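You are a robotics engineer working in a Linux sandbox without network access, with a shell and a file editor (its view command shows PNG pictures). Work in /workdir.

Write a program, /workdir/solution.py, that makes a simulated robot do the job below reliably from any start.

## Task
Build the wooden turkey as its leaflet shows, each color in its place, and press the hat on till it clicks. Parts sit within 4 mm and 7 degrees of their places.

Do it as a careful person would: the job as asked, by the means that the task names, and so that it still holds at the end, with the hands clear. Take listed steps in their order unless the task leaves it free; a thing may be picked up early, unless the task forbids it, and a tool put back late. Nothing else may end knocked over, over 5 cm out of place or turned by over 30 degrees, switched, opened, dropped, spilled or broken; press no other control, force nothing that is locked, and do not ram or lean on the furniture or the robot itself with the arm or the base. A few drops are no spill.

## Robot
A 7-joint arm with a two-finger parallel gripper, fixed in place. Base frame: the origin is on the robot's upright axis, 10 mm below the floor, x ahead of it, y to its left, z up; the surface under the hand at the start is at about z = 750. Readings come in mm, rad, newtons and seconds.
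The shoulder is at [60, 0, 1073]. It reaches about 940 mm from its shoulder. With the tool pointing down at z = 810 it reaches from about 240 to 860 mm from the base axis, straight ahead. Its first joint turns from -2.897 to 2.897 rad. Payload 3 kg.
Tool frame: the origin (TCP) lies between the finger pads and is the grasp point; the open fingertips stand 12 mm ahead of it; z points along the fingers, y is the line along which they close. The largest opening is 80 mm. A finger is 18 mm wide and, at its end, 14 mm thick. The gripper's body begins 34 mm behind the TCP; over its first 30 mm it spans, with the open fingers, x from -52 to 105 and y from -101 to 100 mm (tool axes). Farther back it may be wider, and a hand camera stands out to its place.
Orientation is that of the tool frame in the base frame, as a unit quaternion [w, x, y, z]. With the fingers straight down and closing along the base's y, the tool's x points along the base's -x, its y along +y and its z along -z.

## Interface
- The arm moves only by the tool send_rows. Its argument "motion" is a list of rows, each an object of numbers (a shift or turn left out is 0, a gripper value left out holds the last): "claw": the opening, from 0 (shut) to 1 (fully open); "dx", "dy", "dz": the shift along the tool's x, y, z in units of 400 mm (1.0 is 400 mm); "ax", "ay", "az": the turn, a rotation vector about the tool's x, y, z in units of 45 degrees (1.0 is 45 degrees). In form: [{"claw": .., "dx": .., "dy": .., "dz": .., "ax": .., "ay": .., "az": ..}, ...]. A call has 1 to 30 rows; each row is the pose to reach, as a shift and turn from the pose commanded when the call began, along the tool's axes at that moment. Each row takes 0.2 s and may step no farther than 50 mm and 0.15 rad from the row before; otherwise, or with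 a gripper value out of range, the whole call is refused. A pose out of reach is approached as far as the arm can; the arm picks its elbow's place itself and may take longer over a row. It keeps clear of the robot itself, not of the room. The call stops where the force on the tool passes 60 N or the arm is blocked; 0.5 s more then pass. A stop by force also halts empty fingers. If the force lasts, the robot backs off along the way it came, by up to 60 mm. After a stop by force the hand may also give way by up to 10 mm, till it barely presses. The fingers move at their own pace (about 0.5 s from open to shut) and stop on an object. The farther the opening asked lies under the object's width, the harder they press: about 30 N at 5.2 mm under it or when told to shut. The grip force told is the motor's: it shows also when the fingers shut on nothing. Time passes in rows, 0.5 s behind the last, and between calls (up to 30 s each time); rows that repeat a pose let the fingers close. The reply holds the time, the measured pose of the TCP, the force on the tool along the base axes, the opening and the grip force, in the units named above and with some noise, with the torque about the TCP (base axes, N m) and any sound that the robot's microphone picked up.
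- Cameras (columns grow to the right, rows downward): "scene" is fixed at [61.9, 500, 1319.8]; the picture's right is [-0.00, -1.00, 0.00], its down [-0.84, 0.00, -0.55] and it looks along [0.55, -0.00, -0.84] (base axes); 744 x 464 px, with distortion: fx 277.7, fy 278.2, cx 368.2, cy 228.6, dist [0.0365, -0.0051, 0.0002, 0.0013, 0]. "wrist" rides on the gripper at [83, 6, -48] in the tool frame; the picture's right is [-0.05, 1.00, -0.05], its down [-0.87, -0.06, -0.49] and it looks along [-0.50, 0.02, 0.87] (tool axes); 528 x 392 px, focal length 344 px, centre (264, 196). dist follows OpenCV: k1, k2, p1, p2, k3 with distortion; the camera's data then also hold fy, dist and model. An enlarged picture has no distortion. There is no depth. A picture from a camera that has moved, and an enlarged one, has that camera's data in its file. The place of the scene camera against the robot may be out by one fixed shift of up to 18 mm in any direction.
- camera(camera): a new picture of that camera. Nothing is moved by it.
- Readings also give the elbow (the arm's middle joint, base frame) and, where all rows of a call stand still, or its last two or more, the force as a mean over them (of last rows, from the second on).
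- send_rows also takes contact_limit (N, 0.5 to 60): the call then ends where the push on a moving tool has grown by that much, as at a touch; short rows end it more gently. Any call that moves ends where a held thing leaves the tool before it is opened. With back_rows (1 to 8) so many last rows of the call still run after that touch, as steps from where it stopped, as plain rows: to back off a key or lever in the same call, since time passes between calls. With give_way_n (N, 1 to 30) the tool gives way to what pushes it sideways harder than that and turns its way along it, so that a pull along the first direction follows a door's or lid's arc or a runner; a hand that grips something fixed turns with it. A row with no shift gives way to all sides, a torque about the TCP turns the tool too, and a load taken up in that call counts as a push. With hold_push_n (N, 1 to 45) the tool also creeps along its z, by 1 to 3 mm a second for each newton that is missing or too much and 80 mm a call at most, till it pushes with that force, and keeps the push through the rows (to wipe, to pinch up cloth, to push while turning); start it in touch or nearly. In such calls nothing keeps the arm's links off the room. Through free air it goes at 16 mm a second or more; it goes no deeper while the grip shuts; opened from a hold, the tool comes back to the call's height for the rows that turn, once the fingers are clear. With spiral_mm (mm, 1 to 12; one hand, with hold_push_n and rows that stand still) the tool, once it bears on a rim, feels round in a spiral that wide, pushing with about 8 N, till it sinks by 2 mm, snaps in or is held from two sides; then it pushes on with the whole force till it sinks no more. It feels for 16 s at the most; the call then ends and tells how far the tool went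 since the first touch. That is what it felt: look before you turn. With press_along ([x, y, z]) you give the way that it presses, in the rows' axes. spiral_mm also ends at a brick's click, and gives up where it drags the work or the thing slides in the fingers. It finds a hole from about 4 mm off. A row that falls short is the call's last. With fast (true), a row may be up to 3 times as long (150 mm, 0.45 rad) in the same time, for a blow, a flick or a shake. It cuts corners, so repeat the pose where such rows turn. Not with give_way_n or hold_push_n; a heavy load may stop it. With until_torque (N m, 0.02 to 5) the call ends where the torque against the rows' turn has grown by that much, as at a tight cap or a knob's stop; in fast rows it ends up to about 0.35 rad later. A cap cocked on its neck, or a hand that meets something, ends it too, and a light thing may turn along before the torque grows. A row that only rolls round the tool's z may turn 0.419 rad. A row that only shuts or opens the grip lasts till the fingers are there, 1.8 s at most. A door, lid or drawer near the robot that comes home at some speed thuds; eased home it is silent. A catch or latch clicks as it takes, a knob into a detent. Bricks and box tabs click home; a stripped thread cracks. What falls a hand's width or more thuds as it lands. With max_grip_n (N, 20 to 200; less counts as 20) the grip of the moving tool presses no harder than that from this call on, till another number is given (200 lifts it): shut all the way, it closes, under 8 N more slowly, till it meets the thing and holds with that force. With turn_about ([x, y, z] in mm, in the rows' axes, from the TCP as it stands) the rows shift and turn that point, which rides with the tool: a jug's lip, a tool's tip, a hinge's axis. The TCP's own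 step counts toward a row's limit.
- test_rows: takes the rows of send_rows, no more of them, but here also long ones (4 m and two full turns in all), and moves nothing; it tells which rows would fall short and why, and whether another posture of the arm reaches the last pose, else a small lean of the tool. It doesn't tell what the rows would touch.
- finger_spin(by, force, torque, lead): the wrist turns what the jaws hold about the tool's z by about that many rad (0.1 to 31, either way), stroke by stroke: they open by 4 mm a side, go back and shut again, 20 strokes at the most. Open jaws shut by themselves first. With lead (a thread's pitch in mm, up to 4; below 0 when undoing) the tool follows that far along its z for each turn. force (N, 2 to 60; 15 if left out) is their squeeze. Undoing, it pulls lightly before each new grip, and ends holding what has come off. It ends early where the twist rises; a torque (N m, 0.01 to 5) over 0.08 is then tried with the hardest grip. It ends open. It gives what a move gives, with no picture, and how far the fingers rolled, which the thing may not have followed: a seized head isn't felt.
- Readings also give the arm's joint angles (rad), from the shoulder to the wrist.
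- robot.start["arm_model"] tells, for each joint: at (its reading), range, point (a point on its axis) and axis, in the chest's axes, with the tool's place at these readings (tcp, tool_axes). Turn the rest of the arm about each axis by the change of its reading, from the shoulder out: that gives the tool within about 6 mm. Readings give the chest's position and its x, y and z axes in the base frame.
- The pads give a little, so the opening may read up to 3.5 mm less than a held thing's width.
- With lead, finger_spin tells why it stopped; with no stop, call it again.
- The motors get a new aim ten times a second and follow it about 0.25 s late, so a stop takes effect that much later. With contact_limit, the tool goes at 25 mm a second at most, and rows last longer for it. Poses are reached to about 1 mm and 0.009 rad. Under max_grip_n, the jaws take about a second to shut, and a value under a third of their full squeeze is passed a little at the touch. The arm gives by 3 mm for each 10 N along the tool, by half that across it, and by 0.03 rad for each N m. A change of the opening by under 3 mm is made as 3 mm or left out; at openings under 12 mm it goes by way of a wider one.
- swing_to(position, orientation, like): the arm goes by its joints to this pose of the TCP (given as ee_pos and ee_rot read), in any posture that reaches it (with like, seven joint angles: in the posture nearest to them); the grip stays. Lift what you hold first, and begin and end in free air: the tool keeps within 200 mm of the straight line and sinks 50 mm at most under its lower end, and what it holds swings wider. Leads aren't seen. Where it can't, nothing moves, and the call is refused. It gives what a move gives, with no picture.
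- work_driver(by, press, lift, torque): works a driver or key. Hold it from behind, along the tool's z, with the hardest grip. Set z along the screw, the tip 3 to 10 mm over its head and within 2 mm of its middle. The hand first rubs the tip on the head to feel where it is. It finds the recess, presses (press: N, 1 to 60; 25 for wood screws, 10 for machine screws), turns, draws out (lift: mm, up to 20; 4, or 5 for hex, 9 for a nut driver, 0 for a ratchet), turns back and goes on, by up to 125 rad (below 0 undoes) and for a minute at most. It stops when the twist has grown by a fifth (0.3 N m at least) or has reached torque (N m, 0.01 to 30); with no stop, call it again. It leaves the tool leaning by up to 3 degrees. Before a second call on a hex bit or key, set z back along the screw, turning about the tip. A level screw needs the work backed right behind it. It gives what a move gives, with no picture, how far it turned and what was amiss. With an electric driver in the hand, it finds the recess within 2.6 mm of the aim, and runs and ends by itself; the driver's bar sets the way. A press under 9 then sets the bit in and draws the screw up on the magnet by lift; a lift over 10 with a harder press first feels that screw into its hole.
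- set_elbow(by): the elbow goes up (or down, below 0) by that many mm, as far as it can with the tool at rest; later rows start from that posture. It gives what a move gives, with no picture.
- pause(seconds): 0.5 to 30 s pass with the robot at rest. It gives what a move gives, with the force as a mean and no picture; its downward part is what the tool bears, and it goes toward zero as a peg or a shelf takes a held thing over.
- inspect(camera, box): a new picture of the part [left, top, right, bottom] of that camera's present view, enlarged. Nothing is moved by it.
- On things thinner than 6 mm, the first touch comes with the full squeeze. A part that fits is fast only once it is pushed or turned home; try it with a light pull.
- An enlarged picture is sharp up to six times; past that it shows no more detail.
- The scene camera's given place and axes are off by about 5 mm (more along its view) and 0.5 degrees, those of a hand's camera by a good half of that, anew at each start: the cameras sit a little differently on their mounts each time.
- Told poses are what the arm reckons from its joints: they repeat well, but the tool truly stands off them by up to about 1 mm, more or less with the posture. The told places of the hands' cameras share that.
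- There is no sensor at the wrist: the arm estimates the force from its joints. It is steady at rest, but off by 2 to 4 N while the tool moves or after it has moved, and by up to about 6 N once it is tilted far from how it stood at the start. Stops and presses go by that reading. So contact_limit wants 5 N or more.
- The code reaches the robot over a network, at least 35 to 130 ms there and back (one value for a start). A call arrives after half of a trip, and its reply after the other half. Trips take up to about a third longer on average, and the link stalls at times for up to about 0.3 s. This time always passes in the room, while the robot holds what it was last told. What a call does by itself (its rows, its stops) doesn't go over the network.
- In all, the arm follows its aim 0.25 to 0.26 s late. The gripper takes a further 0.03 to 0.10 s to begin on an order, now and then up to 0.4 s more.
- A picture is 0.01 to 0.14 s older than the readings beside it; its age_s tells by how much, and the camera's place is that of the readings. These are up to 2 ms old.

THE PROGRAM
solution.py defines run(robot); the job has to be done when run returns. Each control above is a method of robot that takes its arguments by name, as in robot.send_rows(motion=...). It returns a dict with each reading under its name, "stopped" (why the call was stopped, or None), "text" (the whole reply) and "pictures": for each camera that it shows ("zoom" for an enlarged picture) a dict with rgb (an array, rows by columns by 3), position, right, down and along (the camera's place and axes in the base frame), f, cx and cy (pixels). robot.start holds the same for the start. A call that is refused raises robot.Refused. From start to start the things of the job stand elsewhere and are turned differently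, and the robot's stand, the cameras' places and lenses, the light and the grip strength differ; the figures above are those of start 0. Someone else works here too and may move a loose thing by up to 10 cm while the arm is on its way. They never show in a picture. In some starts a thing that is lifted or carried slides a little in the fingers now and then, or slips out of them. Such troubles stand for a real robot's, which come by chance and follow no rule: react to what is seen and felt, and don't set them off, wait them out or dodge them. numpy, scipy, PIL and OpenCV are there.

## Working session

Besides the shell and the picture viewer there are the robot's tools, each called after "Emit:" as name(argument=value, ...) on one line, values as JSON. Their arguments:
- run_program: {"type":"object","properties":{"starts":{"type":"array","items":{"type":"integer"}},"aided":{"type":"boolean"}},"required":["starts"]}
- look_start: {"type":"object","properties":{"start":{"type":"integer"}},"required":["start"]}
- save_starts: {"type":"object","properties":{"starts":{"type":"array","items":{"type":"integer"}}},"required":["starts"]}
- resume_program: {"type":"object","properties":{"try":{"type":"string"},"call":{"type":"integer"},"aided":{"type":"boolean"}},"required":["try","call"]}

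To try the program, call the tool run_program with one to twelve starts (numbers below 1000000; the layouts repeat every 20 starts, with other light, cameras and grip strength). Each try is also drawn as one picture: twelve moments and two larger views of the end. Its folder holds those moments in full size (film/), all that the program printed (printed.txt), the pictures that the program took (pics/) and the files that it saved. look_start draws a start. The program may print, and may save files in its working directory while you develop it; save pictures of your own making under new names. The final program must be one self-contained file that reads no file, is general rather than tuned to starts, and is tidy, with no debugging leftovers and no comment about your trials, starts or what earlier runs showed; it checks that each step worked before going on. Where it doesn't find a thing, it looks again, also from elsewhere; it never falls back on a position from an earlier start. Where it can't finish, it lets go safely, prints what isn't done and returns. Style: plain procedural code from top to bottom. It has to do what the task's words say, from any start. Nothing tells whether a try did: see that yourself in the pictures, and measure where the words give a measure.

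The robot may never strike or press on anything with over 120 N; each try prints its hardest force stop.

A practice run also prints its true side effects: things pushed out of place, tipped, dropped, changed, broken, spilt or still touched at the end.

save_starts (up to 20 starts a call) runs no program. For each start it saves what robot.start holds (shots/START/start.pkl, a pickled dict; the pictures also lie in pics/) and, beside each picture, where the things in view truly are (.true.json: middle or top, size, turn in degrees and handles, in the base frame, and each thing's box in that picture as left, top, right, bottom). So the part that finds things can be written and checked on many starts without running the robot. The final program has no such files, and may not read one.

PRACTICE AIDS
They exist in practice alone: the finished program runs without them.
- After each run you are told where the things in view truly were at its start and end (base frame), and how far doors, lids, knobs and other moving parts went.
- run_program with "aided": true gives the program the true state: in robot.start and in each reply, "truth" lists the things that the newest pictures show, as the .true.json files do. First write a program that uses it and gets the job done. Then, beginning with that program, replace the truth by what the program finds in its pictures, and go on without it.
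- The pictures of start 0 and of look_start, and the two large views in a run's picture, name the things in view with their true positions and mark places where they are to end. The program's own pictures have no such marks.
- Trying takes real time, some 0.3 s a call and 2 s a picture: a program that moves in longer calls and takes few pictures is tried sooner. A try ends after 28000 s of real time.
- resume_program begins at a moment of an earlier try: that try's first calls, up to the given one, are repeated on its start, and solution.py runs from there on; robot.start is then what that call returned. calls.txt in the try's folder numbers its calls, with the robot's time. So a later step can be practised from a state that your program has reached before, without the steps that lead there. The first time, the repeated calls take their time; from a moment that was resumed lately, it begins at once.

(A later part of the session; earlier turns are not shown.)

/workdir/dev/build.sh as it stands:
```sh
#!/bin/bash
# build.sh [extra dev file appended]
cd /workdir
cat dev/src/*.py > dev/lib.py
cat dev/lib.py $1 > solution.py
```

```bash
cd /workdir; cat dev/src/6_work.py; cat dev/dbg.py
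```

```text
# ---------------------------------------------------------------- handling parts

LOOSE, RIDING, FLAT = (3, 3, 0.7, 1.5, 1.5, 4), (1, 1, 1, 2, 2, 2), (4, 4, 0.5, 0.1, 0.1, 2)  # spreads of a fit
RIMS = {"body": 17.5, "holder": 9.5, "peg": 7.0, "head": 5.0}  # a part that stops higher over its seat has missed it
ASIDES = ((2, 0), (-2, 0), (1, 1.8), (-1, -1.8), (-1, 1.8), (1, -1.8))  # where it is then tried


def place_at(thing, pose):
    thing["pose"] = pose
    if thing["base"]:
        thing["within"] = inverse(thing["base"]["pose"]) @ pose
    known_things()


def follow(thing, pictures, reach, spread, changes=(np.eye(4),)):
    """Fits anew a thing that may have shifted by so much, after one of some changes. False where it is seen to be gone."""
    others, poses = neighbours(thing, thing["pose"]), [thing["pose"] @ change for change in changes]
    if sum(len(outline(thing, picture, 160, blockers(picture, others))[0]) for picture in pictures) < 20:
        return True
    starts = (thing["pose"], search(thing, pictures, poses, reach, 1.4, 1.2, others)[0][1])
    fits = [refine(dict(thing, pose=pose), pictures, spread, others, reaches=(3, 2, 1.2)) for pose in starts]
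    pose, share = fits[int(fits[1][1] > fits[0][1] + 0.05)]
    if share > 0.4:
        place_at(thing, pose)
    return share > 0.4


def close_pictures(robot, spot, radius, bearing, ways=((-55, 38), (0, 22), (55, 38))):
    views = [view_pose(spot, bearing + aside, slant, 150 + 1.2 * radius) for aside, slant in ways]
    return look_from(robot, views, ball(spot, radius, 8))


def turkey_pictures(robot, aside):
    return close_pictures(robot, key_of(W["body"]) + (0, 0, 15), 135, heading(W["body"]["pose"][:, 1]) + aside,
                          ((-60, 36), (0, 40), (60, 36), (180, 22)))


def other_poses(part):
    """Groups of poses that a part seen from afar may have instead."""
    kind, pose, centre = part["kind"], part["pose"], shift(middle_of(part))
    if kind == "head" and lean(pose) > 15:
        pivot = sized(shift(0, 0, BALL))
        level = pose @ pivot @ turn(z=heading(pose[2]))
        return [[level @ turn(y=tip) @ turn(z=roll) @ inverse(pivot) for roll in range(0, 360, 15)] for tip in (-10, 0, 10)]
    propped = [centre @ turn(*way) @ inverse(centre) @ pose for way in lathe(((14, 0), (28, 0)), 10)]
    return [propped] + [[resting(kind, turned, key_of(part)) for turned in turns] for turns in ways_to_rest(kind)]


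def examine(robot, part):
    """Finds from near just how a loose part stands or lies."""
    pictures = close_pictures(robot, middle_of(part), shape(part["kind"])["radius"] + 15, heading(middle_of(part)))
    others, fits = neighbours(part, part["pose"]), []
    for poses in [[part["pose"]]] + other_poses(part):
        merit, pose = settle(part, search(part, pictures, poses, 8, 2, 1.5, others)[0][1], pictures)
        fits.append((merit + 0.03 * (lean(pose) < 5), pose))
    merit, pose = max(fits, key=lambda fit: fit[0])
    if merit < 0.4:
        raise RuntimeError(f"the {name_of(part)} is not where it was")
    place_at(part, pose)
    for holder in of_kind("holder"):
        if 20 < distance(holder["pose"], pose) < 120:
            follow(holder, pictures, 4, FLAT)


def fetch(robot, plan):
    """Takes hold of a part and lifts it out of where it is."""
    part, width, (joints, way) = plan["part"], plan["width"], plan["take"]
    set_grip(robot, width + SLACK + sway(part))
    travel(robot, tool_on(part, plan["grasp"]) @ shift(0, 0, -HOVER), joints)
    W["retreat"] = W["aim"]
    for back in (32, 0):
        if not follow(part, [look(robot, corners_of(part))], 4, FLAT if lean(part["pose"]) > 89 else LOOSE):
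            raise RuntimeError(f"the {name_of(part)} is not under the hand")
        goal = tool_on(part, plan["grasp"]) @ shift(0, 0, -back)
        if not try_move(robot, goal, 2.5 + back / 3, contact_limit=9):
            if distance(W["tool"], goal) > 3.5:
                raise RuntimeError(f"something is in the way to the {name_of(part)}")
            move(robot, shift(0, 0, 0.8) @ W["tool"])
    off = apply(inverse(W["tool"]), W["aim"][:3, 3]) * (1, 0, 1)
    set_grip(robot, 0)
    if not max(1.5, width - 4.5) < W["opening"] < width + 3:
        raise RuntimeError(f"the fingers missed the {name_of(part)}")
    W.update({"held": part, "in hand": shift(off) @ inverse(W["aim"]) @ squared(part),
              "retreat": shift(way) @ W["aim"], "unsure": False, "misses": 0})
    part["base"] = part["seat"] = None
    move(robot, shift(unit(way) * SLOT_DEPTH) @ W["aim"], 3, contact_limit=20)
    move(robot, W["retreat"], 15)
    check_hold(look(robot, room_of(part, 8)), -0.03)


def slip_turns():
    """How a part may have turned between the fingers, in the tool's frame."""
    rocks = (0,) if W["opening"] < 7 else (-12, 0, 12)
    return [turn(x=rock) @ turn(y=a) for a in range(-20, 21, 4) for rock in rocks]


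def check_hold(picture, margin=0.06):
    """Sees how the held part sits between the fingers; it may have slid or turned there."""
    part, tool, picture = W["held"], W["tool"], dict(picture, load=[])
    others = neighbours(part, part["pose"])
    spread = (0.7, 0.3, 0.7, 0.7, 2, 0.7) if W["opening"] < 7 else (1, 0.5, 1, 2, 2, 2)
    sinking = -unit(tool[2, :3] * (1, 0, 1))
    slips = [tool @ turned @ W["in hand"] for turned in slip_turns()]
    slips += [tool @ shift(way * far) @ W["in hand"] for way in (sinking, -W["in hand"][:3, 2] * (1, 0, 1))
              for far in range(-6, 25, 3)]
    if part["kind"] == "head":
        slips += [part["pose"] @ turn(z=a) for a in range(-24, 25, 6)]
    starts = [part["pose"]] + [pose for _, pose in search(part, [picture], slips, probe=1.5, others=others)[:2]]
    fits = [refine(dict(part, pose=pose), [picture], spread, others, tool) for pose in starts]
    pose, share = max(fits, key=lambda fit: fit[1] + 0.08 * (fit is fits[0]))
    if share > max(0.6, refine(part, [picture], (0.01,) * 6, others, reaches=(1.2,))[1] + margin):
        W["unsure"] |= np.linalg.norm(corners_of(part) - corners_of(dict(part, pose=pose)), axis=1).max() > 2.5
        part["pose"], W["in hand"] = pose, inverse(tool) @ pose


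def side_view(part, picture):
    """The pose in which the fixed camera seems to show the held part, or None."""
    tool, ahead = picture["tool"], unit(middle_of(part) - eye(picture)[:3, 3])
    slips = [shift(ahead * depth) @ tool @ turned @ W["in hand"] for depth in (-16, 0, 16) for turned in slip_turns()]
    pose, share = max((refine(dict(part, pose=pose), [picture], (9, 9, 9, 2, 5, 2), frame=tool)
                       for _, pose in search(part, [picture], slips, 42, 2)[:4]), key=lambda fit: fit[1])
    return pose if share > 0.4 else None


def fit_hold(part, sights):
    """The part's pose in the hand that agrees best with all its (picture, seeming pose)."""
    values, held = np.zeros(12), W["in hand"]
    matches = [(found, pose) for picture, pose in sights for found in match(dict(part, pose=pose), [picture], 1.5, ())]

    def errors_of(v):
        return np.concatenate([misfit([found], found[0]["tool"] @ nudge(v) @ held @ inverse(pose), W["mount"], nudge(v[6:]))
                               for found, pose in matches])

    loose = 1 if W["opening"] < 7 else 8
    for width in (40, 12, 4, 2):
        values = solve(errors_of, values, (15, loose / 2, 15, loose, 15, loose, 14, 14, 14, 0.5, 0.5, 0.5),
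                       np.concatenate([found[4] for found, _ in matches]), width)
    return nudge(values) @ held


def measure_hold(robot):
    """Shows the held part to the fixed camera too, since one view can't tell a slide from a turn.
    Two poses of the hand tell the part's place in it from the error in that camera's place."""
    part, sights = W["held"], []
    W.update(retreat=None, unsure=False)
    for tool in showing_poses():
        travel(robot, tool)
        near, W["unsure"] = dict(look(robot, room_of(part, 12)), load=[]), False
        check_hold(near)
        far = dict(look(robot, room_of(part, 40), "scene"), load=[])
        sights += [(near, part["pose"]), (far, side_view(part, far))]
    if sights and not W["unsure"] and all(pose is not None for _, pose in sights):
        W["in hand"] = fit_hold(part, sights)
        part["pose"] = W["tool"] @ W["in hand"]


def check_base(robot, base, pictures):
    """Sees the held part and what it is to go on in one picture, so that the camera's errors cancel.
    The picture joins the given ones, which were taken since the last touch. Tells whether all is in its place."""
    seen = base if not base or base["kind"] == "holder" else W["body"]
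    points = [corners_of(thing) for thing in (W["held"], base) if thing and thing is not W["body"]]
    pictures.append(look(robot, np.vstack(points + [ball(key_of(W["body"]), 65, 8)] * (seen is W["body"]))))
    check_hold(pictures[-1])
    if seen and not follow(seen, pictures, 8, FLAT if seen is W["body"] else (0.4,) * 6):
        return False
    return not base or base["kind"] != "head" or follow(base, pictures, 3, RIDING)


def press(robot, out, force, rest):
    """Presses the held part toward its seat, and eases off again to the force that was felt at rest."""
    if force > 45:
        try_move(robot, shift(-out * force / 2.5) @ W["aim"], 1, contact_limit=force)
    else:
        along = (-out @ W["aim"][:3, :3]).tolist()
        note(robot.send_rows(motion=[{"dz": 0.0}] * 15, hold_push_n=force, press_along=along))
    for _ in range(6):
        push = W["force"] @ out - rest
        if push < 3:
            break
        try_move(robot, shift(out * 0.35 * push) @ W["aim"], 2)
    W["aim"] = W["tool"]


def goal_of(plan):
    return plan["base"]["pose"] @ plan["within"] if plan["base"] else plan["within"]


def to_go(plan):
    return goal_of(plan)[:3, 3] - plan["part"]["pose"][:3, 3]


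def over(plan, way):
    return shift(way) @ goal_of(plan) @ inverse(W["in hand"])


def line_up(robot, plan, out, pictures):
    """Brings the held part just over its seat, by sight. Tells whether all is ready to set it in."""
    for _ in range(3):
        if not try_move(robot, over(plan, out * NEAR), 5, contact_limit=9):
            return False
        if not check_base(robot, plan["base"], pictures):
            return False
        if W["unsure"] or np.linalg.norm(to_go(plan) + out * NEAR) < 2:
            break
    return not W["unsure"]


def lower(robot, plan, out, seat, height):
    """Lowers the tool from a height toward a pose, till the part bears. Returns how far that is from home."""
    if try_move(robot, shift(out * height) @ seat, 2, contact_limit=7):
        try_move(robot, shift(-out) @ seat, 1.2, contact_limit=7)
    return -to_go(plan) @ out


def set_in(robot, plan, out):
    """Sets the held part into its seat, and feels for that where it is upright. Tells whether it is home."""
    base, rest, W["clicked"] = plan["base"], W["force"] @ out, False
    across = goal_of(plan)[:3, 1::-1]
    seat = shift(to_go(plan) + W["tool"][:3, 3] - W["aim"][:3, 3]) @ W["aim"]
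    if W["misses"] > 1:
        seat = shift(across @ ASIDES[(W["misses"] - 2) % len(ASIDES)]) @ seat
    short = lower(robot, plan, out, seat, NEAR - 5)
    if not base:
        return short < 12
    rim = RIMS[base["kind"]]
    for aside in ASIDES:
        if rim < short < rim + 8 and out[2] > 0.95:
            try_move(robot, shift(out * 4) @ W["aim"], 2)
            short = lower(robot, plan, out, shift(across @ aside) @ seat, short + 4)
    if 2 < short < rim:
        try_move(robot, shift(-out * short) @ W["aim"], 1.2, contact_limit=11)
    if base["kind"] == "head":
        for force in (44, 56):
            if not W["clicked"] and -to_go(plan) @ out < 4.5:
                press(robot, out, force, rest)
        return W["clicked"]
    if base is W["body"] and -to_go(plan) @ out < 3.5:
        check_base(robot, base, [])
    return -to_go(plan) @ out < 3.5 and np.linalg.norm(to_go(plan)) < 7


def put(robot, plan):
    """Brings the held part to a place, sets it in and lets it go. Keeps hold of it where that fails."""
    part, base, (joints, way), pictures = W["held"], plan["base"], plan["leave"], []
    out, W["retreat"] = unit(way), None
    travel(robot, raised(over(plan, way), over(plan, way)[2, 3] + ABOVE), joints)
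    if not check_base(robot, base, pictures):
        raise RuntimeError(f"the {name_of(base)} is not where it was")
    if W["unsure"]:
        return
    W["retreat"] = W["aim"]
    move(robot, over(plan, way), 5, contact_limit=12)
    W["retreat"] = W["aim"]
    if line_up(robot, plan, out, pictures) and set_in(robot, plan, out):
        if base and base["kind"] != "holder":
            part.update(base=base, seat=(base, plan["within"]))
        place_at(part, goal_of(plan))
        if base and base["kind"] == "head":  # the two are one piece from now on
            W.update({"hat is on": True, "shapes": {}, "things": [t for t in W["things"] if t is not part]})
        let_go(robot, plan["width"])
    else:
        W.update(unsure=True, misses=W["misses"] + 1)
        back = max(np.linalg.norm(way), NEAR + 12) + to_go(plan) @ out
        try_move(robot, shift(out * back) @ W["aim"], 3, contact_limit=20)


def let_go(robot, width):
    W.update(held=None, retreat=W["aim"] @ shift(0, 0, -HOVER))
    set_grip(robot, width + SLACK)
    if not try_move(robot, W["retreat"], 4, contact_limit=12):
        move(robot, W["retreat"], 4, contact_limit=12)
    W["retreat"] = None


def put_aside(robot):
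    part = W["held"]
    for places in waiting_places(part):
        plan = best_move(part, places, surroundings(part), {})
        if plan:
            return put(robot, plan)
    raise RuntimeError(f"there is no room to put the {name_of(part)} down")


# ---------------------------------------------------------------- the job

def is_home(part):
    """Whether a part sits as it should in the seat that it was put in."""
    if not part["base"] or part["pose"] is None:
        return False
    off = shift(0, 0, -15) @ inverse(part["seat"][1]) @ part["within"] @ shift(0, 0, 15)
    return np.linalg.norm(off[:3, 3]) < 2.7 and lean(off) < 6


def sits_in(part, place):
    return is_home(part) and part["base"] is place[2] and distance(part["seat"][1], place[3]) < 1


def open_places(places):
    return [place for place in places if not any(sits_in(part, place) for part in W["parts"])]


def next_move(parts, place):
    for direct in (True, False):
        plans = [plan for plan in (plan_for(part, *place[2:], direct) for part in parts) if plan]
        best = min(plans, key=lambda plan: plan["cost"], default=None)
        if best and (best["cost"] < EASY or not direct):
            return best
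    raise RuntimeError(f"no way was found to bring a {place[1]} {place[0]} to its place")


def advance(robot, place):
    """Moves a part to a place, or to where it can be taken better."""
    if W["held"]:
        if W["unsure"]:
            measure_hold(robot)
        if (W["held"]["kind"], W["held"]["colour"]) != place[:2] or W["misses"] > 5:
            return put_aside(robot)
        return put(robot, next_move([W["held"]], place))
    parts = [part for part in of_kind(place[0]) if part["colour"] == place[1] and not is_home(part)]
    parts = [part for part in parts if part["base"]] or parts
    if not parts:
        raise RuntimeError(f"no {place[1]} {place[0]} was found")
    part = parts[0] if len(parts) == 1 else next_move(parts, place)["part"]
    if not part["base"]:
        examine(robot, part)
    plan = next_move([part], place)
    stand = plan["base"]
    if stand and stand["kind"] == "holder":
        if not follow(stand, close_pictures(robot, middle_of(stand), 35, heading(middle_of(stand))), 8, FLAT):
            raise RuntimeError("a holder is not where it was")
    fetch(robot, plan)
    if not W["unsure"]:
        put(robot, plan)


def check_turkey(robot):
    """Looks the turkey over, twice where something seems amiss, and notes how each part sits on it."""
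    pictures, mounted = [], [thing for thing in W["things"] if thing["seat"]]
    play = [shift(0, 0, z + 11) @ turn(x=a, y=b) @ shift(0, 0, -11)
            for z in range(0, 21, 4) for a in ((0,) if z else (0, -2.3, 2.3)) for b in (0, -3, 3)]
    for aside in (0, 28):
        pictures += turkey_pictures(robot, aside)
        if not follow(W["body"], pictures, 10, FLAT):
            raise RuntimeError("the body is not where it was")
        for part in mounted:
            part["base"], part["within"] = part["seat"]
        for part in mounted:
            known_things()
            if part["pose"] is None or not follow(part, pictures, 3, (2.5, 2.5, 2, 3, 3, 3), play):
                part["pose"] = part["base"] = None
        if all(is_home(part) for part in mounted):
            break
    for part in mounted:
        part["seat"] = part["seat"] if part["base"] else None


def find_body_again(robot):
    """Measures the body from its rough pose, in which front and back may be mixed up."""
    body, pictures, centre = W["body"], turkey_pictures(robot, 0), shift(key_of(W["body"]))
    fits = []
    for half_turn in (0, 180):
        poses = [centre @ turn(z=half_turn + a) @ inverse(centre) @ body["pose"] for a in range(-12, 13, 3)]
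        others = neighbours(body, poses[4])
        for _, pose in search(body, pictures, poses, 16, 1.5, 1.2, others)[:2]:
            fits.append(refine(dict(body, pose=pose), pictures, FLAT, neighbours(body, pose), reaches=(3, 2, 1.2)))
    pose, share = max(fits, key=lambda fit: fit[1])
    if share < 0.45:
        raise RuntimeError("the body is not where it was thought to be")
    place_at(body, pose)


def bring_near(robot, steps):
    """Shifts the body where the hand would not get to all its places."""
    push = best_push(steps)
    if push:
        length, tool, way = push
        set_grip(robot, 36)
        travel(robot, shift(way * -12 + (0, 0, HOVER)) @ tool)
        W["retreat"] = W["aim"]
        move(robot, shift(way * -12) @ tool, 5, contact_limit=10)
        try_move(robot, shift(way * length) @ tool, 5.6, contact_limit=25)
        W["retreat"] = shift(way * -12 + (0, 0, HOVER)) @ W["aim"]
        move(robot, shift(way * -12) @ W["aim"])
        move(robot, W["retreat"], 15)
        W["retreat"] = None
        place_at(W["body"], shift(way * (way @ (W["aim"] - tool)[:3, 3] + 12)) @ W["body"]["pose"])
        find_body_again(robot)


def build(robot, steps):
    due = []
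    if not W["held"]:
        bring_near(robot, steps)
    for step in steps:
        due += step
        for _ in range(10 + 3 * len(step)):
            if not open_places(due):
                break
            advance(robot, open_places(due)[0])
            if not open_places(due):
                check_turkey(robot)
        if open_places(due):
            raise RuntimeError("a part does not stay in its place")


def back_off(robot):
    """Gets the hand clear after some trouble."""
    note(robot.pause(seconds=1.0))
    if not W["held"] and W["reply"]["grasp_force"] > 5:
        set_grip(robot, max(13, W["opening"] + 7))
    if W["retreat"] is not None:
        try_move(robot, W["retreat"], 4, contact_limit=25)
    W.update(retreat=None, unsure=True)


def look_again(robot, offset):
    """Goes over the whole table for what has moved or fallen."""
    pictures = survey(robot, offset)
    for thing in of_kind("body") + of_kind("rack") + of_kind(*KIT):
        if thing is not W["held"] and not thing["base"]:
            merit, pose = settle(thing, thing["pose"], best_views(pictures, middle_of(thing)))
            place_at(thing, pose if merit > 0.45 else None)
    if W["body"]["pose"] is None and not find(W["body"], pictures):
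        raise RuntimeError("the body was not found")
    find_body_again(robot)
    if len(of_kind("rack")) < 2:
        find_racks(pictures)
    check_turkey(robot)
    for part in W["parts"]:
        if part["pose"] is None:
            find(part, pictures)


def run(robot):
    wake(robot)
    steps, troubles = [], (RuntimeError, ValueError, robot.Refused)
    for attempt in range(16):
        try:
            if attempt:
                back_off(robot)
            if steps:
                look_again(robot, (0, 7, -7)[attempt % 3])
            else:
                steps = leaflet_steps(take_stock(robot))
            build(robot, steps)
            return print("The turkey is built.")
        except troubles as trouble:
            print("Trouble:", trouble)
    try:
        back_off(robot)
        if W["held"]:
            put_aside(robot)
    except troubles as trouble:
        print("Trouble:", trouble)
    left = [f"{colour} {kind}" for kind, colour, _, _ in open_places(sum(steps, []))]
    print("Not done:", ", ".join(left) if steps else "the whole turkey")


# ======== dev wrapper
import pickle,time,traceback,copy,sys
np.set_printoptions(precision=2,suppress=True,linewidth=200)
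LOG=open('log.txt','w');RECF=open('rec.pkl','wb');NP=[0];TROUBLES=[0];MAXT=3
def L(*a): print(f"[{W.get('reply',{}).get('time',0):.0f}|{time.process_time():.0f}]",*a,file=LOG,flush=True)
def snap(): return dict(W,shapes={},lenses=None,clutter=None,reply=None)
def dpose(a,b):
    d=inverse(a)@b;return np.r_[d[:3,3],np.degrees(rotation_vector(d))].round(1)
def wrap(name):
    def deco(g):
        f=globals()[name];globals()[name]=lambda *a,**k:g(f,*a,**k)
    return deco
TRUTH=[None]
@wrap('look')
def _(f,robot,*a,**k):
    p=f(robot,*a,**k);p['n']=NP[0];NP[0]+=1
    pickle.dump((dict(p,maps={},rgb=cv2.imencode('.jpg',p['rgb'],[1,97,cv2.IMWRITE_JPEG_SAMPLING_FACTOR,cv2.IMWRITE_JPEG_SAMPLING_FACTOR_444])[1]),snap(),TRUTH[0],[x.name for x in traceback.extract_stack() if x.name not in('_','<lambda>')][-4:]),RECF);RECF.flush();return p
@wrap('note')
def _(f,reply,target=None):
    a=f(reply,target)
    extra={k:v for k,v in reply.items() if k not in KEYS0 and not k.startswith('stopped')}
    if target is not None and (reply['stopped'] or np.linalg.norm(W['force'])>6 or distance(target,W['tool'])>1.3) or extra and reply['time']>0:
        L('   mv',None if target is None else (W['tool'][:3,3]-target[:3,3]).round(1),'F',W['force'],reply['stopped'] and reply['stopped'][:70],extra or '')
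    return a
KEYS0={'time',"joints allow a turn about the tool's z of",'ee_pos','ee_rot','wrist_force','ft_torque','gripper_width','grasp_force','joint angles','elbow','chest position','chest axes','stopped','text','pictures','truth','mean force','mean_force'}
@wrap('find')
def _(f,t,P):
    r=f(t,P);L('find',t['kind'],t['colour'],round(t['merit'],2),r and (middle_of(t).round(),round(lean(t['pose']))));return r
SH=[]
@wrap('refine')
def _(f,*a,**k):
    r=f(*a,**k);SH.append(round(float(r[1]),2));return r
@wrap('follow')
def _(f,t,P,*a):
    p0=t['pose'];SH.clear();r=f(t,P,*a);(t['kind']!='holder' or len(P)<3) and L('  follow',name_of(t),[p['n'] for p in P],SH,dpose(p0,t['pose']),'' if r else 'NO');return r
@wrap('check_hold')
def _(f,p,*a):
    p0=W['held']['pose'];SH.clear();r=f(p,*a);L('  hold',p['n'],SH,dpose(p0,W['held']['pose']),'w',W['opening'],'UNSURE'*int(W['unsure']));return r
def terr():
    h=W['held']
    if not TRUTH[0] or not h: return ''
    t=min(TRUTH[0],key=lambda t:np.linalg.norm(t['centre']-middle_of(h)))
    return f"true-est {((t['centre']-middle_of(h))@W['tool'][:3,:3]).round(1)} tilt {t['tilt']} {lean(h['pose']):.1f}"
@wrap('measure_hold')
def _(f,robot):
    p0=W['in hand'];f(robot);L('MEASURE',NP[0]-1,SH[-3:],dpose(np.eye(4),W['in hand']@inverse(p0)),terr(),'UNSURE'*int(W['unsure']))
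@wrap('set_in')
def _(f,robot,plan,out):
    e=terr();r=f(robot,plan,out);L('  set_in',r,(-to_go(plan)@goal_of(plan)[:3,:3]).round(1),e);return r
@wrap('lower')
def _(f,*a):
    r=f(*a);r>2 and L('  lower short',round(r,1));return r
@wrap('examine')
def _(f,robot,t):
    p0=t['pose'];ME.clear();f(robot,t);L('EXAMINE',name_of(t),NP[0]-1,ME,dpose(p0,t['pose']),'at',middle_of(t).round(1),'lean',round(lean(t['pose']),1))
@wrap('fetch')
def _(f,robot,m):
    T=tool_on(m['part'],m['grasp']);L('FETCH call',CALLS[0],name_of(m['part']),'cost',round(m['cost'],1),'w',round(m['width'],1),'tilt',round(180-lean(T)),'to',m['base'] and m['base']['kind']);f(robot,m)
@wrap('put')
def _(f,robot,m):
    save();L('PUT call',CALLS[0],name_of(m['part']),'cost',round(m['cost'],1),'to',m['base'] and m['base']['kind']);f(robot,m)
@wrap('advance')
def _(f,*a):
    save();L('ADV call',CALLS[0]);f(*a)
@wrap('best_push')
def _(f,steps):
    r=f(steps);L('PUSHBODY',r and r[0]);return r
@wrap('find_body_again')
def _(f,robot):
    p0=W['body']['pose'];SH.clear();f(robot);L('BODY',NP[0]-1,SH,dpose(p0,W['body']['pose']))
@wrap('settle')
def _(f,*a):
    r=f(*a);ME.append(round(float(r[0]),2));return r
ME=[]
@wrap('let_go')
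def _(f,robot,*a):
    L('  release F',W['force']);f(robot,*a)
@wrap('take_stock')
def _(f,robot):
    if 'ans' not in W: W['ans']=f(robot)
    print(' '.join(''.join(c[0] for c in v) for v in W['ans'].values()),round(W['scale'],3));pickle.dump(dict(W,shapes={}),open('w0.pkl','wb'));return W['ans']
def save(): pickle.dump(dict(W,shapes={},lenses={k:dict(v,rgb=v['rgb'].shape) for k,v in W['lenses'].items()},reply=None),open(f'w_{CALLS[0]}.pkl','wb'))
class Stop(BaseException): pass
_print=print
def print(*a,**k):
    _print(*a,**k)
    if a and a[0]=='Trouble:':
        L('TROUBLE call',CALLS[0],a[1],[x.name+':'+str(x.lineno) for x in traceback.extract_tb(sys.exc_info()[2]) if x.name not in('_','<lambda>')]);TROUBLES[0]+=1
        if TROUBLES[0]>=MAXT: raise Stop()
CALLS=[0]
@wrap('run')
def _(f,robot0):
    class R:
        start=robot0.start;Refused=robot0.Refused
        def __getattr__(s,k):
            g=getattr(robot0,k)
            def h(**kw):
                CALLS[0]+=1
                try: r=g(**kw)
                except robot0.Refused as e: CALLS[0]-=1;L('REFUSED',k,str(e)[:200],kw.get('position'),kw.get('like'));raise
                if k=='inspect': TRUTH[0]=r.get('truth')
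                if 'hold_push_n' in kw: L('  PUSH',kw['hold_push_n'],' | '.join(l for l in r['text'].split('\n') if not l.startswith(('joint','chest','elbow','ee_rot','time'))))
                return r
            return h
    try: f(R())
    except Stop: pass
    except Exception: print(traceback.format_exc()[-700:])
    L('END')

RESUME=None
@wrap('wake')
def _(f,robot):
    if not RESUME: return f(robot)
    W.clear();W.update(pickle.load(open(f'/workdir/runs/{RESUME[0]}/w_{RESUME[1]}.pkl','rb')));[v.update(rgb=np.zeros(v['rgb'],np.uint8)) for v in W['lenses'].values()];CALLS[0]=RESUME[1];W['reply']={};note(robot.pause(seconds=.5))
```

```bash
cd /workdir; cat dev/src/4_find.py; sleep 120; cat /tmp/p1.txt /tmp/p2.txt
```

```text
# ---------------------------------------------------------------- finding things

KEYS = {  # a point well inside the main colour of each kind
    "large": (0, 0, 85), "small": (0, 0, 62), "wing": (0, 0, 50), "head": (0, 0, 60), "hat": (0, 0, 12),
    "pumpkin": (0, 0, 14), "body": (0, 21, 70), "rack": (0, 0, RACK_TOP),
    "leaflet": apply(PAGE, (*TOP_VIEW, 0)),
}
LARGE_THINGS = {  # the tone and width of the patch round that point, how many such are tried, and how far round each
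    "rack": ("rack", 260, 4, 100), "body": ("walnut", 130, 6, 66), "leaflet": ("walnut", 85, 12, 52),
}
GRID = np.dstack([*np.meshgrid(np.arange(-500, 1050, 4.0), np.arange(-1050, 1050, 4.0)), np.zeros((525, 388))])


def key_of(thing):
    return apply(thing["pose"], np.multiply(KEYS[thing["kind"]], scale_of(thing["kind"])))


def ways_to_rest(kind):
    """The ways in which a kind of thing stands or lies, the likeliest first: for each, its turns."""
    def spun(tip, span, step, rolls=(0,)):
        return [turn(z=a) @ turn(x=tip) @ turn(z=roll) for a in range(0, span, step) for roll in rolls]

    if kind in BLADES:
        return [spun(0, 180, 15), spun(90, 360, 10)]
    return {"head": [spun(83, 360, 12, (-60, 60))], "body": [spun(0, 360, 6)], "rack": [spun(0, 180, 3)],
            "hat": [spun(0, 1, 1), spun(112, 360, 15), spun(180, 1, 1)], "leaflet": [spun(0, 360, 3)],
            "pumpkin": [spun(0, 1, 1), spun(72, 360, 15), spun(115, 360, 20)]}[kind]


def resting(kind, turned, spot):
    """The pose in which a turned thing rests on the ground with its key point over a spot."""
    key = key_of({"kind": kind, "pose": turned})
    floor = ground(spot) if kind in KIT else W["table"]
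    return shift(*(spot - key)[:2], floor - apply(turned, shape(kind)["corners"])[:, 2].min()) @ turned


def in_sight(picture, points, covers=()):
    """Which points lie in a picture, and clear of the fingers and of the main pieces of some things."""
    clear = np.ones(picture["rgb"].shape[:2], np.float32)
    solid = [apply(pose, FINGER) for pose in picture["fingers"]]
    solid += [apply(thing["pose"], shape(thing["kind"])["pieces"][0][1]) for thing in (*covers, *picture["load"])]
    for corners in solid:
        cv2.fillConvexPoly(clear, cv2.convexHull(project(picture, corners).astype(np.int32)), 0)
    pixels = project(picture, points)
    return in_frame(picture, pixels) & (sample(clear, pixels) > 0.99)


def likely_spots(pictures, tone, height, size, count):
    """Where the pictures agree on a patch of a tone, about that large and that high over the table."""
    points = GRID + (0, 0, W["table"] + height)
    total, views = 0, 1
    for picture in pictures:
        seen = in_sight(picture, points, of_kind("leaflet", "body", *KIT))
        total, views = total + seen * sample(tone_map(picture, tone), project(picture, points)), views + seen
    votes = (total / views).astype(np.float32)
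    votes = cv2.GaussianBlur(votes, (0, 0), size / 16) - 0.8 * cv2.GaussianBlur(votes, (0, 0), size / 4)
    peaks = (votes == cv2.dilate(votes, np.ones((11, 11)))) & (votes > 0.04)
    return points[peaks][np.argsort(-votes[peaks])[:count]]


def best_views(pictures, spot, count=5):
    seeing = [picture for picture in pictures if in_sight(picture, spot[None])[0]]
    return sorted(seeing, key=lambda picture: -pixels_per_mm(picture, spot))[:count]


def neighbours(thing, pose):
    """What may hide a thing that has some pose, with what rides on it."""
    spot, before = middle_of(dict(thing, pose=pose)), thing["pose"]
    thing["pose"] = pose
    found = [dict(other) for other in known_things(thing, W["held"]) if other["kind"] not in ("rack", "leaflet")
             and np.linalg.norm(middle_of(other) - spot) < 130 + shape(other["kind"])["radius"]]
    thing["pose"] = before
    known_things()
    return found


def settle(thing, pose, pictures):
    """Fits a thing from a rough pose. Returns how well the pictures bear it out, and the pose."""
    others, trials, fits = neighbours(thing, pose), [(1, pose, (6, 6, W["table doubt"], 0.1, 0.1, 4))], []
    if thing["kind"] in KIT:
        trials = [(1, pose, (4, 4, 2, 2, 2, 8) if lean(pose) < 10 else (4, 4, 4, 8, 8, 8))]
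    if thing["kind"] in ("hat", "pumpkin"):  # it may be propped on the edge of a rack
        trials.append((0.93, pose, (5, 5, 5, 15, 15, 15)))
    if thing["kind"] in BLADES and abs(pose[2, 1]) > 0.95:
        flat = resting(thing["kind"], turn(z=heading(pose[:, 2]) + 90) @ turn(x=90), key_of(dict(thing, pose=pose)))
        trials = [(0.93, *trials[0][1:]), (1, flat, (4, 4, 0.5, 0.1, 0.1, 8))]
    for weight, pose, spread in trials:
        pose, share = refine(dict(thing, pose=pose), pictures, spread, others, reaches=(6, 4, 3, 2))
        contrast = search(thing, pictures, [pose], others=others)[0][0]
        fits.append((weight * np.sqrt(share * max(contrast, 0)), pose))
    return max(fits, key=lambda fit: fit[0])


def sightings(thing, pictures, turns):
    """Yields (merit, pose) for the spots where a thing may rest in one of some turns."""
    kind = thing["kind"]
    size = 1.3 * shape(kind)["radius"] if lean(turns[0]) else 26
    tone, size, count, reach = LARGE_THINGS.get(kind, (thing["colour"], size, 16, 9 + size / 7))
    height = key_of(dict(thing, pose=resting(kind, turns[0], np.zeros(3))))[2] - W["table"] + 5
    for spot in likely_spots(pictures, tone, height, size, count):
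        facing = [turned for turned in turns if kind != "leaflet" or angle_between(turned[:2, 1], spot[:2]) < 60]
        poses = [resting(kind, turned, spot) for turned in facing]
        views, others = best_views(pictures, spot), neighbours(thing, poses[0]) if kind != "body" else ()
        rough = search(thing, views[:3], poses, reach, 2.2 + reach / 20, 2.3 + reach / 20)[:5]
        if kind == "rack":  # no one picture shows all of it
            views = best_views(pictures, key_of(dict(thing, pose=rough[0][1])), 10)
            poses = [pose @ shift(0, y, 0) for _, pose in rough[:3] for y in range(-80, 81, 20)]
            rough = search(thing, views, poses, 10, 4, 4)[:4]
        if kind == "body":  # its drum looks much the same from behind
            poses = [shift(0, 0, z * W["table doubt"]) @ resting(kind, turn(z=a) @ pose, key_of(dict(thing, pose=pose)))
                     for _, pose in rough[:3] for a in (-4, 0, 4, 176, 180, 184) for z in (-2, 0, 2)]
            rough = search(thing, views, poses, 24, 3, 2.5)[:5]
        rough = search(thing, views, [pose for _, pose in rough], 6, 2, 2.5, others)[:2]
        if rough[0][0] > 0.06:
            yield max((settle(thing, pose, views) for _, pose in rough), key=lambda fit: fit[0])


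def is_taken(thing, pose):
    """Whether something else is known to be where a thing would be."""
    key, cloud = key_of(dict(thing, pose=pose)), cloud_of(dict(thing, pose=pose))
    for other in known_things(thing):
        pieces = [piece[1:] for piece in shape(other["kind"])["pieces"]][:1 if other["kind"] == "body" else None]
        if other["kind"] in (*KIT, "leaflet", "body", thing["kind"]):
            if gap_to(pieces, apply(inverse(other["pose"]), key)[None]) < 2:
                return True
        if other["kind"] in KIT and thing["kind"] in KIT:
            if np.mean(cKDTree(cloud_of(other)).query(cloud, distance_upper_bound=5)[0] < 5) > 0.35:
                return True
    return False


def find(thing, pictures):
    """Looks for a thing all over some pictures, and notes its pose, or None."""
    best, thing["pose"], thing["base"] = (0.6 if thing["kind"] == "leaflet" else 0.3, None), None, None
    fits = ((merit * weight, pose) for turns, weight in zip(ways_to_rest(thing["kind"]), (1, 0.9, 0.8))
            for merit, pose in sightings(thing, pictures, turns))
    for merit, pose in fits:
        if merit > best[0] and not is_taken(thing, pose):
            best = merit, pose
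        if best[0] > 0.66:
            break
    thing["merit"], thing["pose"] = best
    return thing["pose"] is not None


def learn_tones(pictures):
    """Finds what neutral grey and the table look like in this light."""
    tones = np.vstack([tone_of(cv2.resize(p["rgb"][:290], None, fx=0.2, fy=0.2, interpolation=cv2.INTER_AREA))
                       .reshape(-1, 3) for p in pictures])
    warmth = tones[:, 0] + tones[:, 1]
    low, high = np.percentile(warmth, (2, 12))
    W["neutral"] = np.median(tones[(warmth >= low) & (warmth <= high)], axis=0)
    W["table tone"] = np.median(tones, axis=0)
    W["neutral"][2] = W["table tone"][2] - 0.2
    if of_kind("rack"):
        W["neutral"] = tone_of(colour_at(pictures, rack_points(np.linspace(-0.9, 0.9, 9), RACK_TOP)))
        W["table tone"] = tone_of(colour_at(pictures, rack_points((-1.12, 1.12), 0)))
    for picture in pictures:
        picture["maps"].clear()


def rack_points(across, height):
    points = box(across, np.linspace(-0.9, 0.9, 9), (1,)) * (*RACK, height) * W["scale"]
    return np.vstack([apply(rack["pose"], points) for rack in of_kind("rack")])


def colour_at(pictures, points):
    colours = [sample(cv2.blur(p["rgb"], (3, 3)), project(p, points))[in_sight(p, points)] for p in pictures]
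    return np.median(np.vstack(colours), axis=0)


def find_clutter(pictures):
    """Fences the hand into the area that is seen to be open, since walls may stand beyond it, and
    takes every wide patch of the table that is neither bare nor known for an obstacle."""
    bearings, ranges = np.meshgrid(np.radians(np.arange(-150, 150, 0.5)), np.arange(300, 1100, 6.0))
    points = np.dstack([ranges * np.cos(bearings), ranges * np.sin(bearings), np.full(ranges.shape, W["table"])])
    bare = views = 0
    for picture in pictures:
        tones = tone_of(sample(cv2.blur(picture["rgb"], (5, 5)), project(picture, points)))
        seen = in_sight(picture, points, of_kind("leaflet", "body", *KIT))
        bare = bare + seen * (np.linalg.norm((tones - W["table tone"])[..., :2], axis=-1) < 0.065)
        views = views + seen
    free = (bare > 0.3 * views) | (ground(points) > W["table"])
    known = cKDTree(np.vstack([cloud_of(thing)[:, :2] for thing in known_things()]))
    free |= known.query(points[..., :2], distance_upper_bound=9)[0] < 9
    free = cv2.morphologyEx(free.astype(np.uint8), cv2.MORPH_OPEN, np.ones((3, 3)))
    _, labels, sizes, _ = cv2.connectedComponentsWithStats(free)
    table = points[labels == 1 + sizes[1:, cv2.CC_STAT_AREA].argmax()]
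    W["fence"] = ConvexHull(np.vstack([table, lathe(((480, 0),))])[:, :2]).equations
    blocked = (free == 0) & (np.cumsum(free, axis=0) > 8)
    for rack in of_kind("rack"):  # what shows in front of a rack is the floor
        local = apply(inverse(rack["pose"]), points)
        blocked &= (local[..., 1] > -0.7 * RACK[1]) | (np.abs(local[..., 0]) > RACK[0] + 150)
    blocked = cv2.morphologyEx(blocked.astype(np.uint8), cv2.MORPH_OPEN, np.ones((7, 7)))
    rim = blocked > cv2.erode(blocked, np.ones((3, 3)))
    top = points[::2, ::2][blocked[::2, ::2] > 0] + (0, 0, 100)
    W["clutter"] = np.vstack([top] + [points[rim] + (0, 0, z) for z in range(10, 101, 10)])


def ring(bearings, radius, slant, away, height=0):
    return [view_pose(apply(turn(z=a), (radius, 0, W["table"] + height)), a, slant, away) for a in bearings]


def survey(robot, offset=0):
    """Pictures of the whole work area, from a near arc and a far one."""
    middle = heading(W["body bearing"]) + offset
    return look_from(robot, ring(middle + np.arange(-48, 49, 16), 560, 30, 450)
                     + ring(middle - np.arange(-45, 46, 15), 730, 22, 420))


def find_body_and_leaflet(robot):
    pictures, first = [], heading(W["tool"][:3, 3])
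    for bearings in ((-25, 0, 25), (40, 12, -12, -40), (-60, 60)):
        pictures += look_from(robot, ring(first + np.array(bearings), 600, 36, 480))
        learn_tones(pictures)
        if find(W["body"], pictures):
            W["body bearing"] = W["body"]["pose"][:3, 3]
            behind = np.linalg.norm(W["body bearing"][:2]) + 190
            pictures += look_from(robot, ring(heading(W["body bearing"]) + np.array((12, -12)), behind, 48, 470, 90))
            if find(W["leaflet"], pictures) and find(W["body"], pictures):
                return pictures
    raise RuntimeError("the turkey's body and the leaflet were not both found")


def measure_body(robot):
    """Looks at the body from all round, to learn its pose, the kit's size and the camera's seat."""
    body = W["body"]
    centre, bearing = key_of(body), heading(W["body bearing"])
    views = [view_pose(centre + apply(turn(z=bearing), (0, aside, 0)), bearing + swing, slant, away)
             for swing, slant, away, aside in ((-80, 35, 260, 0), (0, 38, 380, 150), (0, 25, 450, 0),
                                               (0, 25, 190, 0), (0, 38, 380, -150), (80, 35, 260, 0), (170, 20, 230, 0))]
    pictures = look_from(robot, views, ball(centre, 68, 12))
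    rough, trials = (body["pose"], W["mount"], W["scale"]), []
    for half_turn in (0, 180):
        body["pose"] = shift(centre) @ turn(z=half_turn) @ shift(-centre) @ rough[0]
        W.update(mount=rough[1], scale=rough[2], shapes={})
        trials.append((calibrate(body, pictures), body["pose"], W["mount"], W["scale"]))
    share, body["pose"], mount, scale = max(trials, key=lambda trial: trial[0])
    W.update({"mount": mount, "scale": scale, "shapes": {}, "table": body["pose"][2, 3], "table doubt": 0.3})
    if share < 0.6:
        raise RuntimeError("what was taken for the body doesn't fit its shape")
    for peg, (x, y) in zip(W["pegs"], PEGS):
        peg.update(base=body, within=sized(shift(x, y, PLATE_TOP)))


def find_racks(pictures):
    W["things"] = [thing for thing in W["things"] if thing["kind"] not in ("rack", "holder")]
    for _ in LAST_HOLDER:
        find(new_thing("rack"), pictures)
    for rack in of_kind("rack"):
        place = rack["pose"][:3, 3]
        if rack["pose"][:2, 1] @ place[:2] < 0:
            rack["pose"] = rack["pose"] @ turn(z=180)
        on_left = np.cross(W["body bearing"], place)[2] > 0
        for x, y in (*HOLDERS, LAST_HOLDER[int(on_left)]):
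            new_thing("holder", None, rack, sized(shift(x, y, RACK_TOP)))
    learn_tones(pictures)


def read_leaflet(robot):
    """The colours of the feathers and pumpkins, from left to right, as the view from above shows them."""
    spots = {"large": [box((x - 2, x, x + 2), (67.1,), (0,)) for x in (50.9, 74.7, 98.6, 120.9, 144.8)],
             "small": [box((x - 2, x, x + 2), (54.7,), (0,)) for x in (70, 90.7, 108.2, 130.5)],
             "pumpkin": [((x - 4.8, 22.4, 0), (x, 17.7, 0), (x + 4.8, 22.4, 0)) for x in (60.8, 139.7)]}
    leaflet, readings = W["leaflet"], []
    panel = apply(leaflet["pose"] @ PAGE, box((-60, 60), (-38, 38), (0,)) + (*TOP_VIEW, 0))
    for aside, slant in ((-15, 32), (15, 32), (0, 42), (-30, 25), (30, 25)):
        view = view_pose(panel.mean(0), heading(leaflet["pose"][:, 1]) + aside, slant, 340)
        for picture in look_from(robot, [view], panel):
            pose = search(leaflet, [picture], [leaflet["pose"]], 10, 1.5, 1.5)[0][1]
            pose, share = refine(dict(leaflet, pose=pose), [picture], (4, 4, 2, 0.5, 0.5, 3), frame=shift(panel.mean(0)))
            reading = {}
            for kind, places in spots.items():
                tones = [tone_of(colour_at([picture], apply(pose @ PAGE, place))) - W["neutral"] for place in places]
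                reading[kind] = min(itertools.permutations(KIT[kind]), key=lambda order: sum(
                    np.linalg.norm((tone - TONES[name])[:2]) ** 2 for tone, name in zip(tones, order)))
            if share > 0.5:
                if reading in readings:
                    return reading
                readings.append(reading)
    raise RuntimeError("the leaflet could not be read")


def wake(robot):
    """Takes down what the robot tells of itself at the start."""
    start = robot.start
    W.clear()
    W.update({"things": [], "shapes": {}, "scale": 0.96, "mount": np.eye(4), "table": 745.0, "table doubt": 8,
              "clutter": np.zeros((1, 3)), "fence": np.array([[0, 0, -99]]), "held": None, "retreat": None,
              "clicked": False, "unsure": False, "misses": 0, "scene gain": np.ones(3)})
    note(start)
    W["chest"] = shift(start["chest position"])
    W["chest"][:3, :3] = np.transpose(start["chest axes"])
    W["arm"] = {key: np.array(start["arm_model"][key], float) for key in ("at", "range", "point", "axis")}
    W["arm"].update(tool=inverse(W["chest"]) @ W["tool"], range=W["arm"]["range"] + (0.14, -0.14))
    W["arm"]["range"][2], W["arm"]["range"][3, 0] = (-1.1, 1.1), 0.68  # the elbow stays up and a little bent
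    W["lenses"] = {name: picture_from(start["pictures"][name], name == "scene") for name in ("wrist", "scene")}
    W["camera"] = inverse(W["tool"]) @ W["lenses"]["wrist"]["told"]
    camera = np.vstack([apply(W["camera"], CAMERA_CASE), box((30,), (-8, 8), (-80, -100))])
    W["hand"] = [(corners, faces_of(corners)) for corners in (*HAND_PIECES, camera)]
    W["finger"] = [(corners, faces_of(corners)) for corners in FINGER_PIECES]
    W["body"], W["leaflet"] = new_thing("body"), new_thing("leaflet")
    W["pegs"] = [new_thing("peg") for _ in PEGS]
    W["parts"] = [new_thing(kind, colour) for kind, colours in KIT.items() for colour in colours]


def take_stock(robot):
    """Finds the body, the leaflet, the racks and the parts. Returns what the leaflet asks for."""
    first_pictures = find_body_and_leaflet(robot)
    measure_body(robot)
    pictures = survey(robot)
    find_racks(pictures)
    if not find(W["leaflet"], first_pictures):
        raise RuntimeError("the leaflet was not found")
    for part in W["parts"]:
        find(part, pictures)
    find_clutter(pictures)
    grey, W["scene gain"] = rack_points(np.linspace(-0.8, 0.8, 9), RACK_TOP), np.ones(3)
    W["scene gain"] = colour_at(pictures, grey) / colour_at([look(robot, camera="scene")], grey)
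    return read_leaflet(robot)

w40 [6 5s] la:0.5 la:0.4 la:0.2 la:0.1 la:1.1 sm:2.3 sm:1.6 sm:2.0 sm:3.5 wi:2.2 wi:1.7 he*:6.1(w38,33,50,20) he:0.6 ha:0.0 pu:2.6 pu:2.6 50
w41 [3 21s] la:0.7 la:2.7 la:0.1 la:0.9 la:0.6 sm:1.8 sm:4.9(w34,23,36,17) sm:2.1 sm:4.8(w6,0,12,7) wi:2.1 wi:5.8(w36,39,47,8) he*:3.7 he:0.6 ha:0.0 pu:3.4 pu:3.3 70
w42 [0 push70 5 37s] la:0.7 la:2.4 la:0.1 la:0.6 la:0.7 sm:1.6 sm:4.6(w32,13,31,13) sm:1.9 sm:3.4 wi:2.0 wi:4.1 he*:4.5(w35,32,50,14) he:0.7 ha:0.0 pu:3.3 pu:2.9 89
w53 [7 6s] la:0.3 la:1.1 la:0.1 la:0.8 la:0.8 sm:1.7 sm:2.8 sm:1.9 sm:3.4 wi:1.7 wi:5.9(w6,30,88,3) he*:4.5(w21,13,70,7) he:0.7 ha:0.0 pu:2.8 pu:3.6 54
w54 [7 5s] la:0.4 la:1.8 la:0.1 la:1.1 la:0.8 sm:2.2 sm:1.8 sm:2.1 sm:4.1 wi:2.5 wi:1.9 he*:5.0(w23,20,62,17) he:1.1 ha:0.8 pu:2.7 pu:4.3 53
w55 [6 6s] la:7.5(w44,34,61,40) la:0.3 la:1.8 la:0.1 la:0.7 sm:2.7 sm:2.0 sm:3.8 sm:3.4 wi:3.5 wi:2.0 he*:4.0 he:0.9 ha:0.0 pu:2.6 pu:2.8 82
```

```bash
cd /workdir; sleep 330; cat /tmp/p1.txt /tmp/p2.txt | sed 's/ la:[0-3]\.[0-9]//g; s/ sm:[0-3]\.[0-9]//g' | tail -n 16
```

```text
w40 [6 5s] wi:2.2 wi:1.7 he*:6.1(w38,33,50,20) he:0.6 ha:0.0 pu:2.6 pu:2.6 50
w41 [3 21s] sm:4.9(w34,23,36,17) sm:4.8(w6,0,12,7) wi:2.1 wi:5.8(w36,39,47,8) he*:3.7 he:0.6 ha:0.0 pu:3.4 pu:3.3 70
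w42 [0 push70 5 37s] sm:4.6(w32,13,31,13) wi:2.0 wi:4.1 he*:4.5(w35,32,50,14) he:0.7 ha:0.0 pu:3.3 pu:2.9 89
w43 [3 push40 8 10s] wi:2.9 wi:1.6 he*:4.5(w37,27,60,28) he:0.5 ha:0.0 pu:2.6 pu:1.8 47
w44 [0 push70 3 33s] wi:2.1 wi:4.4 he*:6.3(w21,20,70,8) he:0.7 ha:0.0 pu:3.2 pu:2.8 87
w50 [8 5s] sm*:3.2 wi:2.1 wi*:3.4 wi:2.3 he*:4.9(w22,12,70,7) he:0.5 ha:0.0 pu:2.6 pu:2.6 97
w51 [7 5s] wi:1.7 wi:2.8 he*:4.8(w37,16,80,13) he:0.7 ha:0.0 pu:2.7 pu:3.3 48
w53 [7 6s] wi:1.7 wi:5.9(w6,30,88,3) he*:4.5(w21,13,70,7) he:0.7 ha:0.0 pu:2.8 pu:3.6 54
w54 [7 5s] sm:4.1 wi:2.5 wi:1.9 he*:5.0(w23,20,62,17) he:1.1 ha:0.8 pu:2.7 pu:4.3 53
w55 [6 6s] la:7.5(w44,34,61,40) wi:3.5 wi:2.0 he*:4.0 he:0.9 ha:0.0 pu:2.6 pu:2.8 82
w56 [7 5s] wi:3.1 wi:1.6 he*:4.2 he:0.6 ha:0.0 pu:3.4 pu:2.6 55
w57 [8 5s] la:4.4 wi:2.9 wi:1.9 he*:3.7 he:0.7 ha:0.0 pu:2.6 pu:2.7 56
w58 [8 5s] wi:1.8 wi:1.9 he*:7.3(w18,27,70,6) he:0.7 ha:0.0 pu:2.7 pu:2.9 53
w59 [0 push40 3 11s] wi:2.5 wi:1.6 he*:2.0 he*:5.0(w38,16,80,11) he:0.6 ha:0.0 pu:2.6 pu:3.6 59
025_start64 [0 push70 5 31s] wi:2.1 wi:4.6(w35,39,47,14) he*:5.3(w21,19,70,9) he:0.7 ha:0.0 pu:3.2 pu:2.8 81
```

```bash
cd /workdir; tail -n 1 /tmp/p1.txt | sed 's/ la:[0-3]\.[0-9]//g; s/ sm:[0-3]\.[0-9]//g'; pgrep -f t_plan; dev/build.sh dev/dbg.py
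```

```text
w52 [0 push160 7 27s] wi:2.2 wi:2.6 he*:6.8(w21,12,70,7) he:1.4 ha:0.0 pu:2.9 pu*:4.2 pu*:5.3(w37,20,45,7) pu:3.5 118
```

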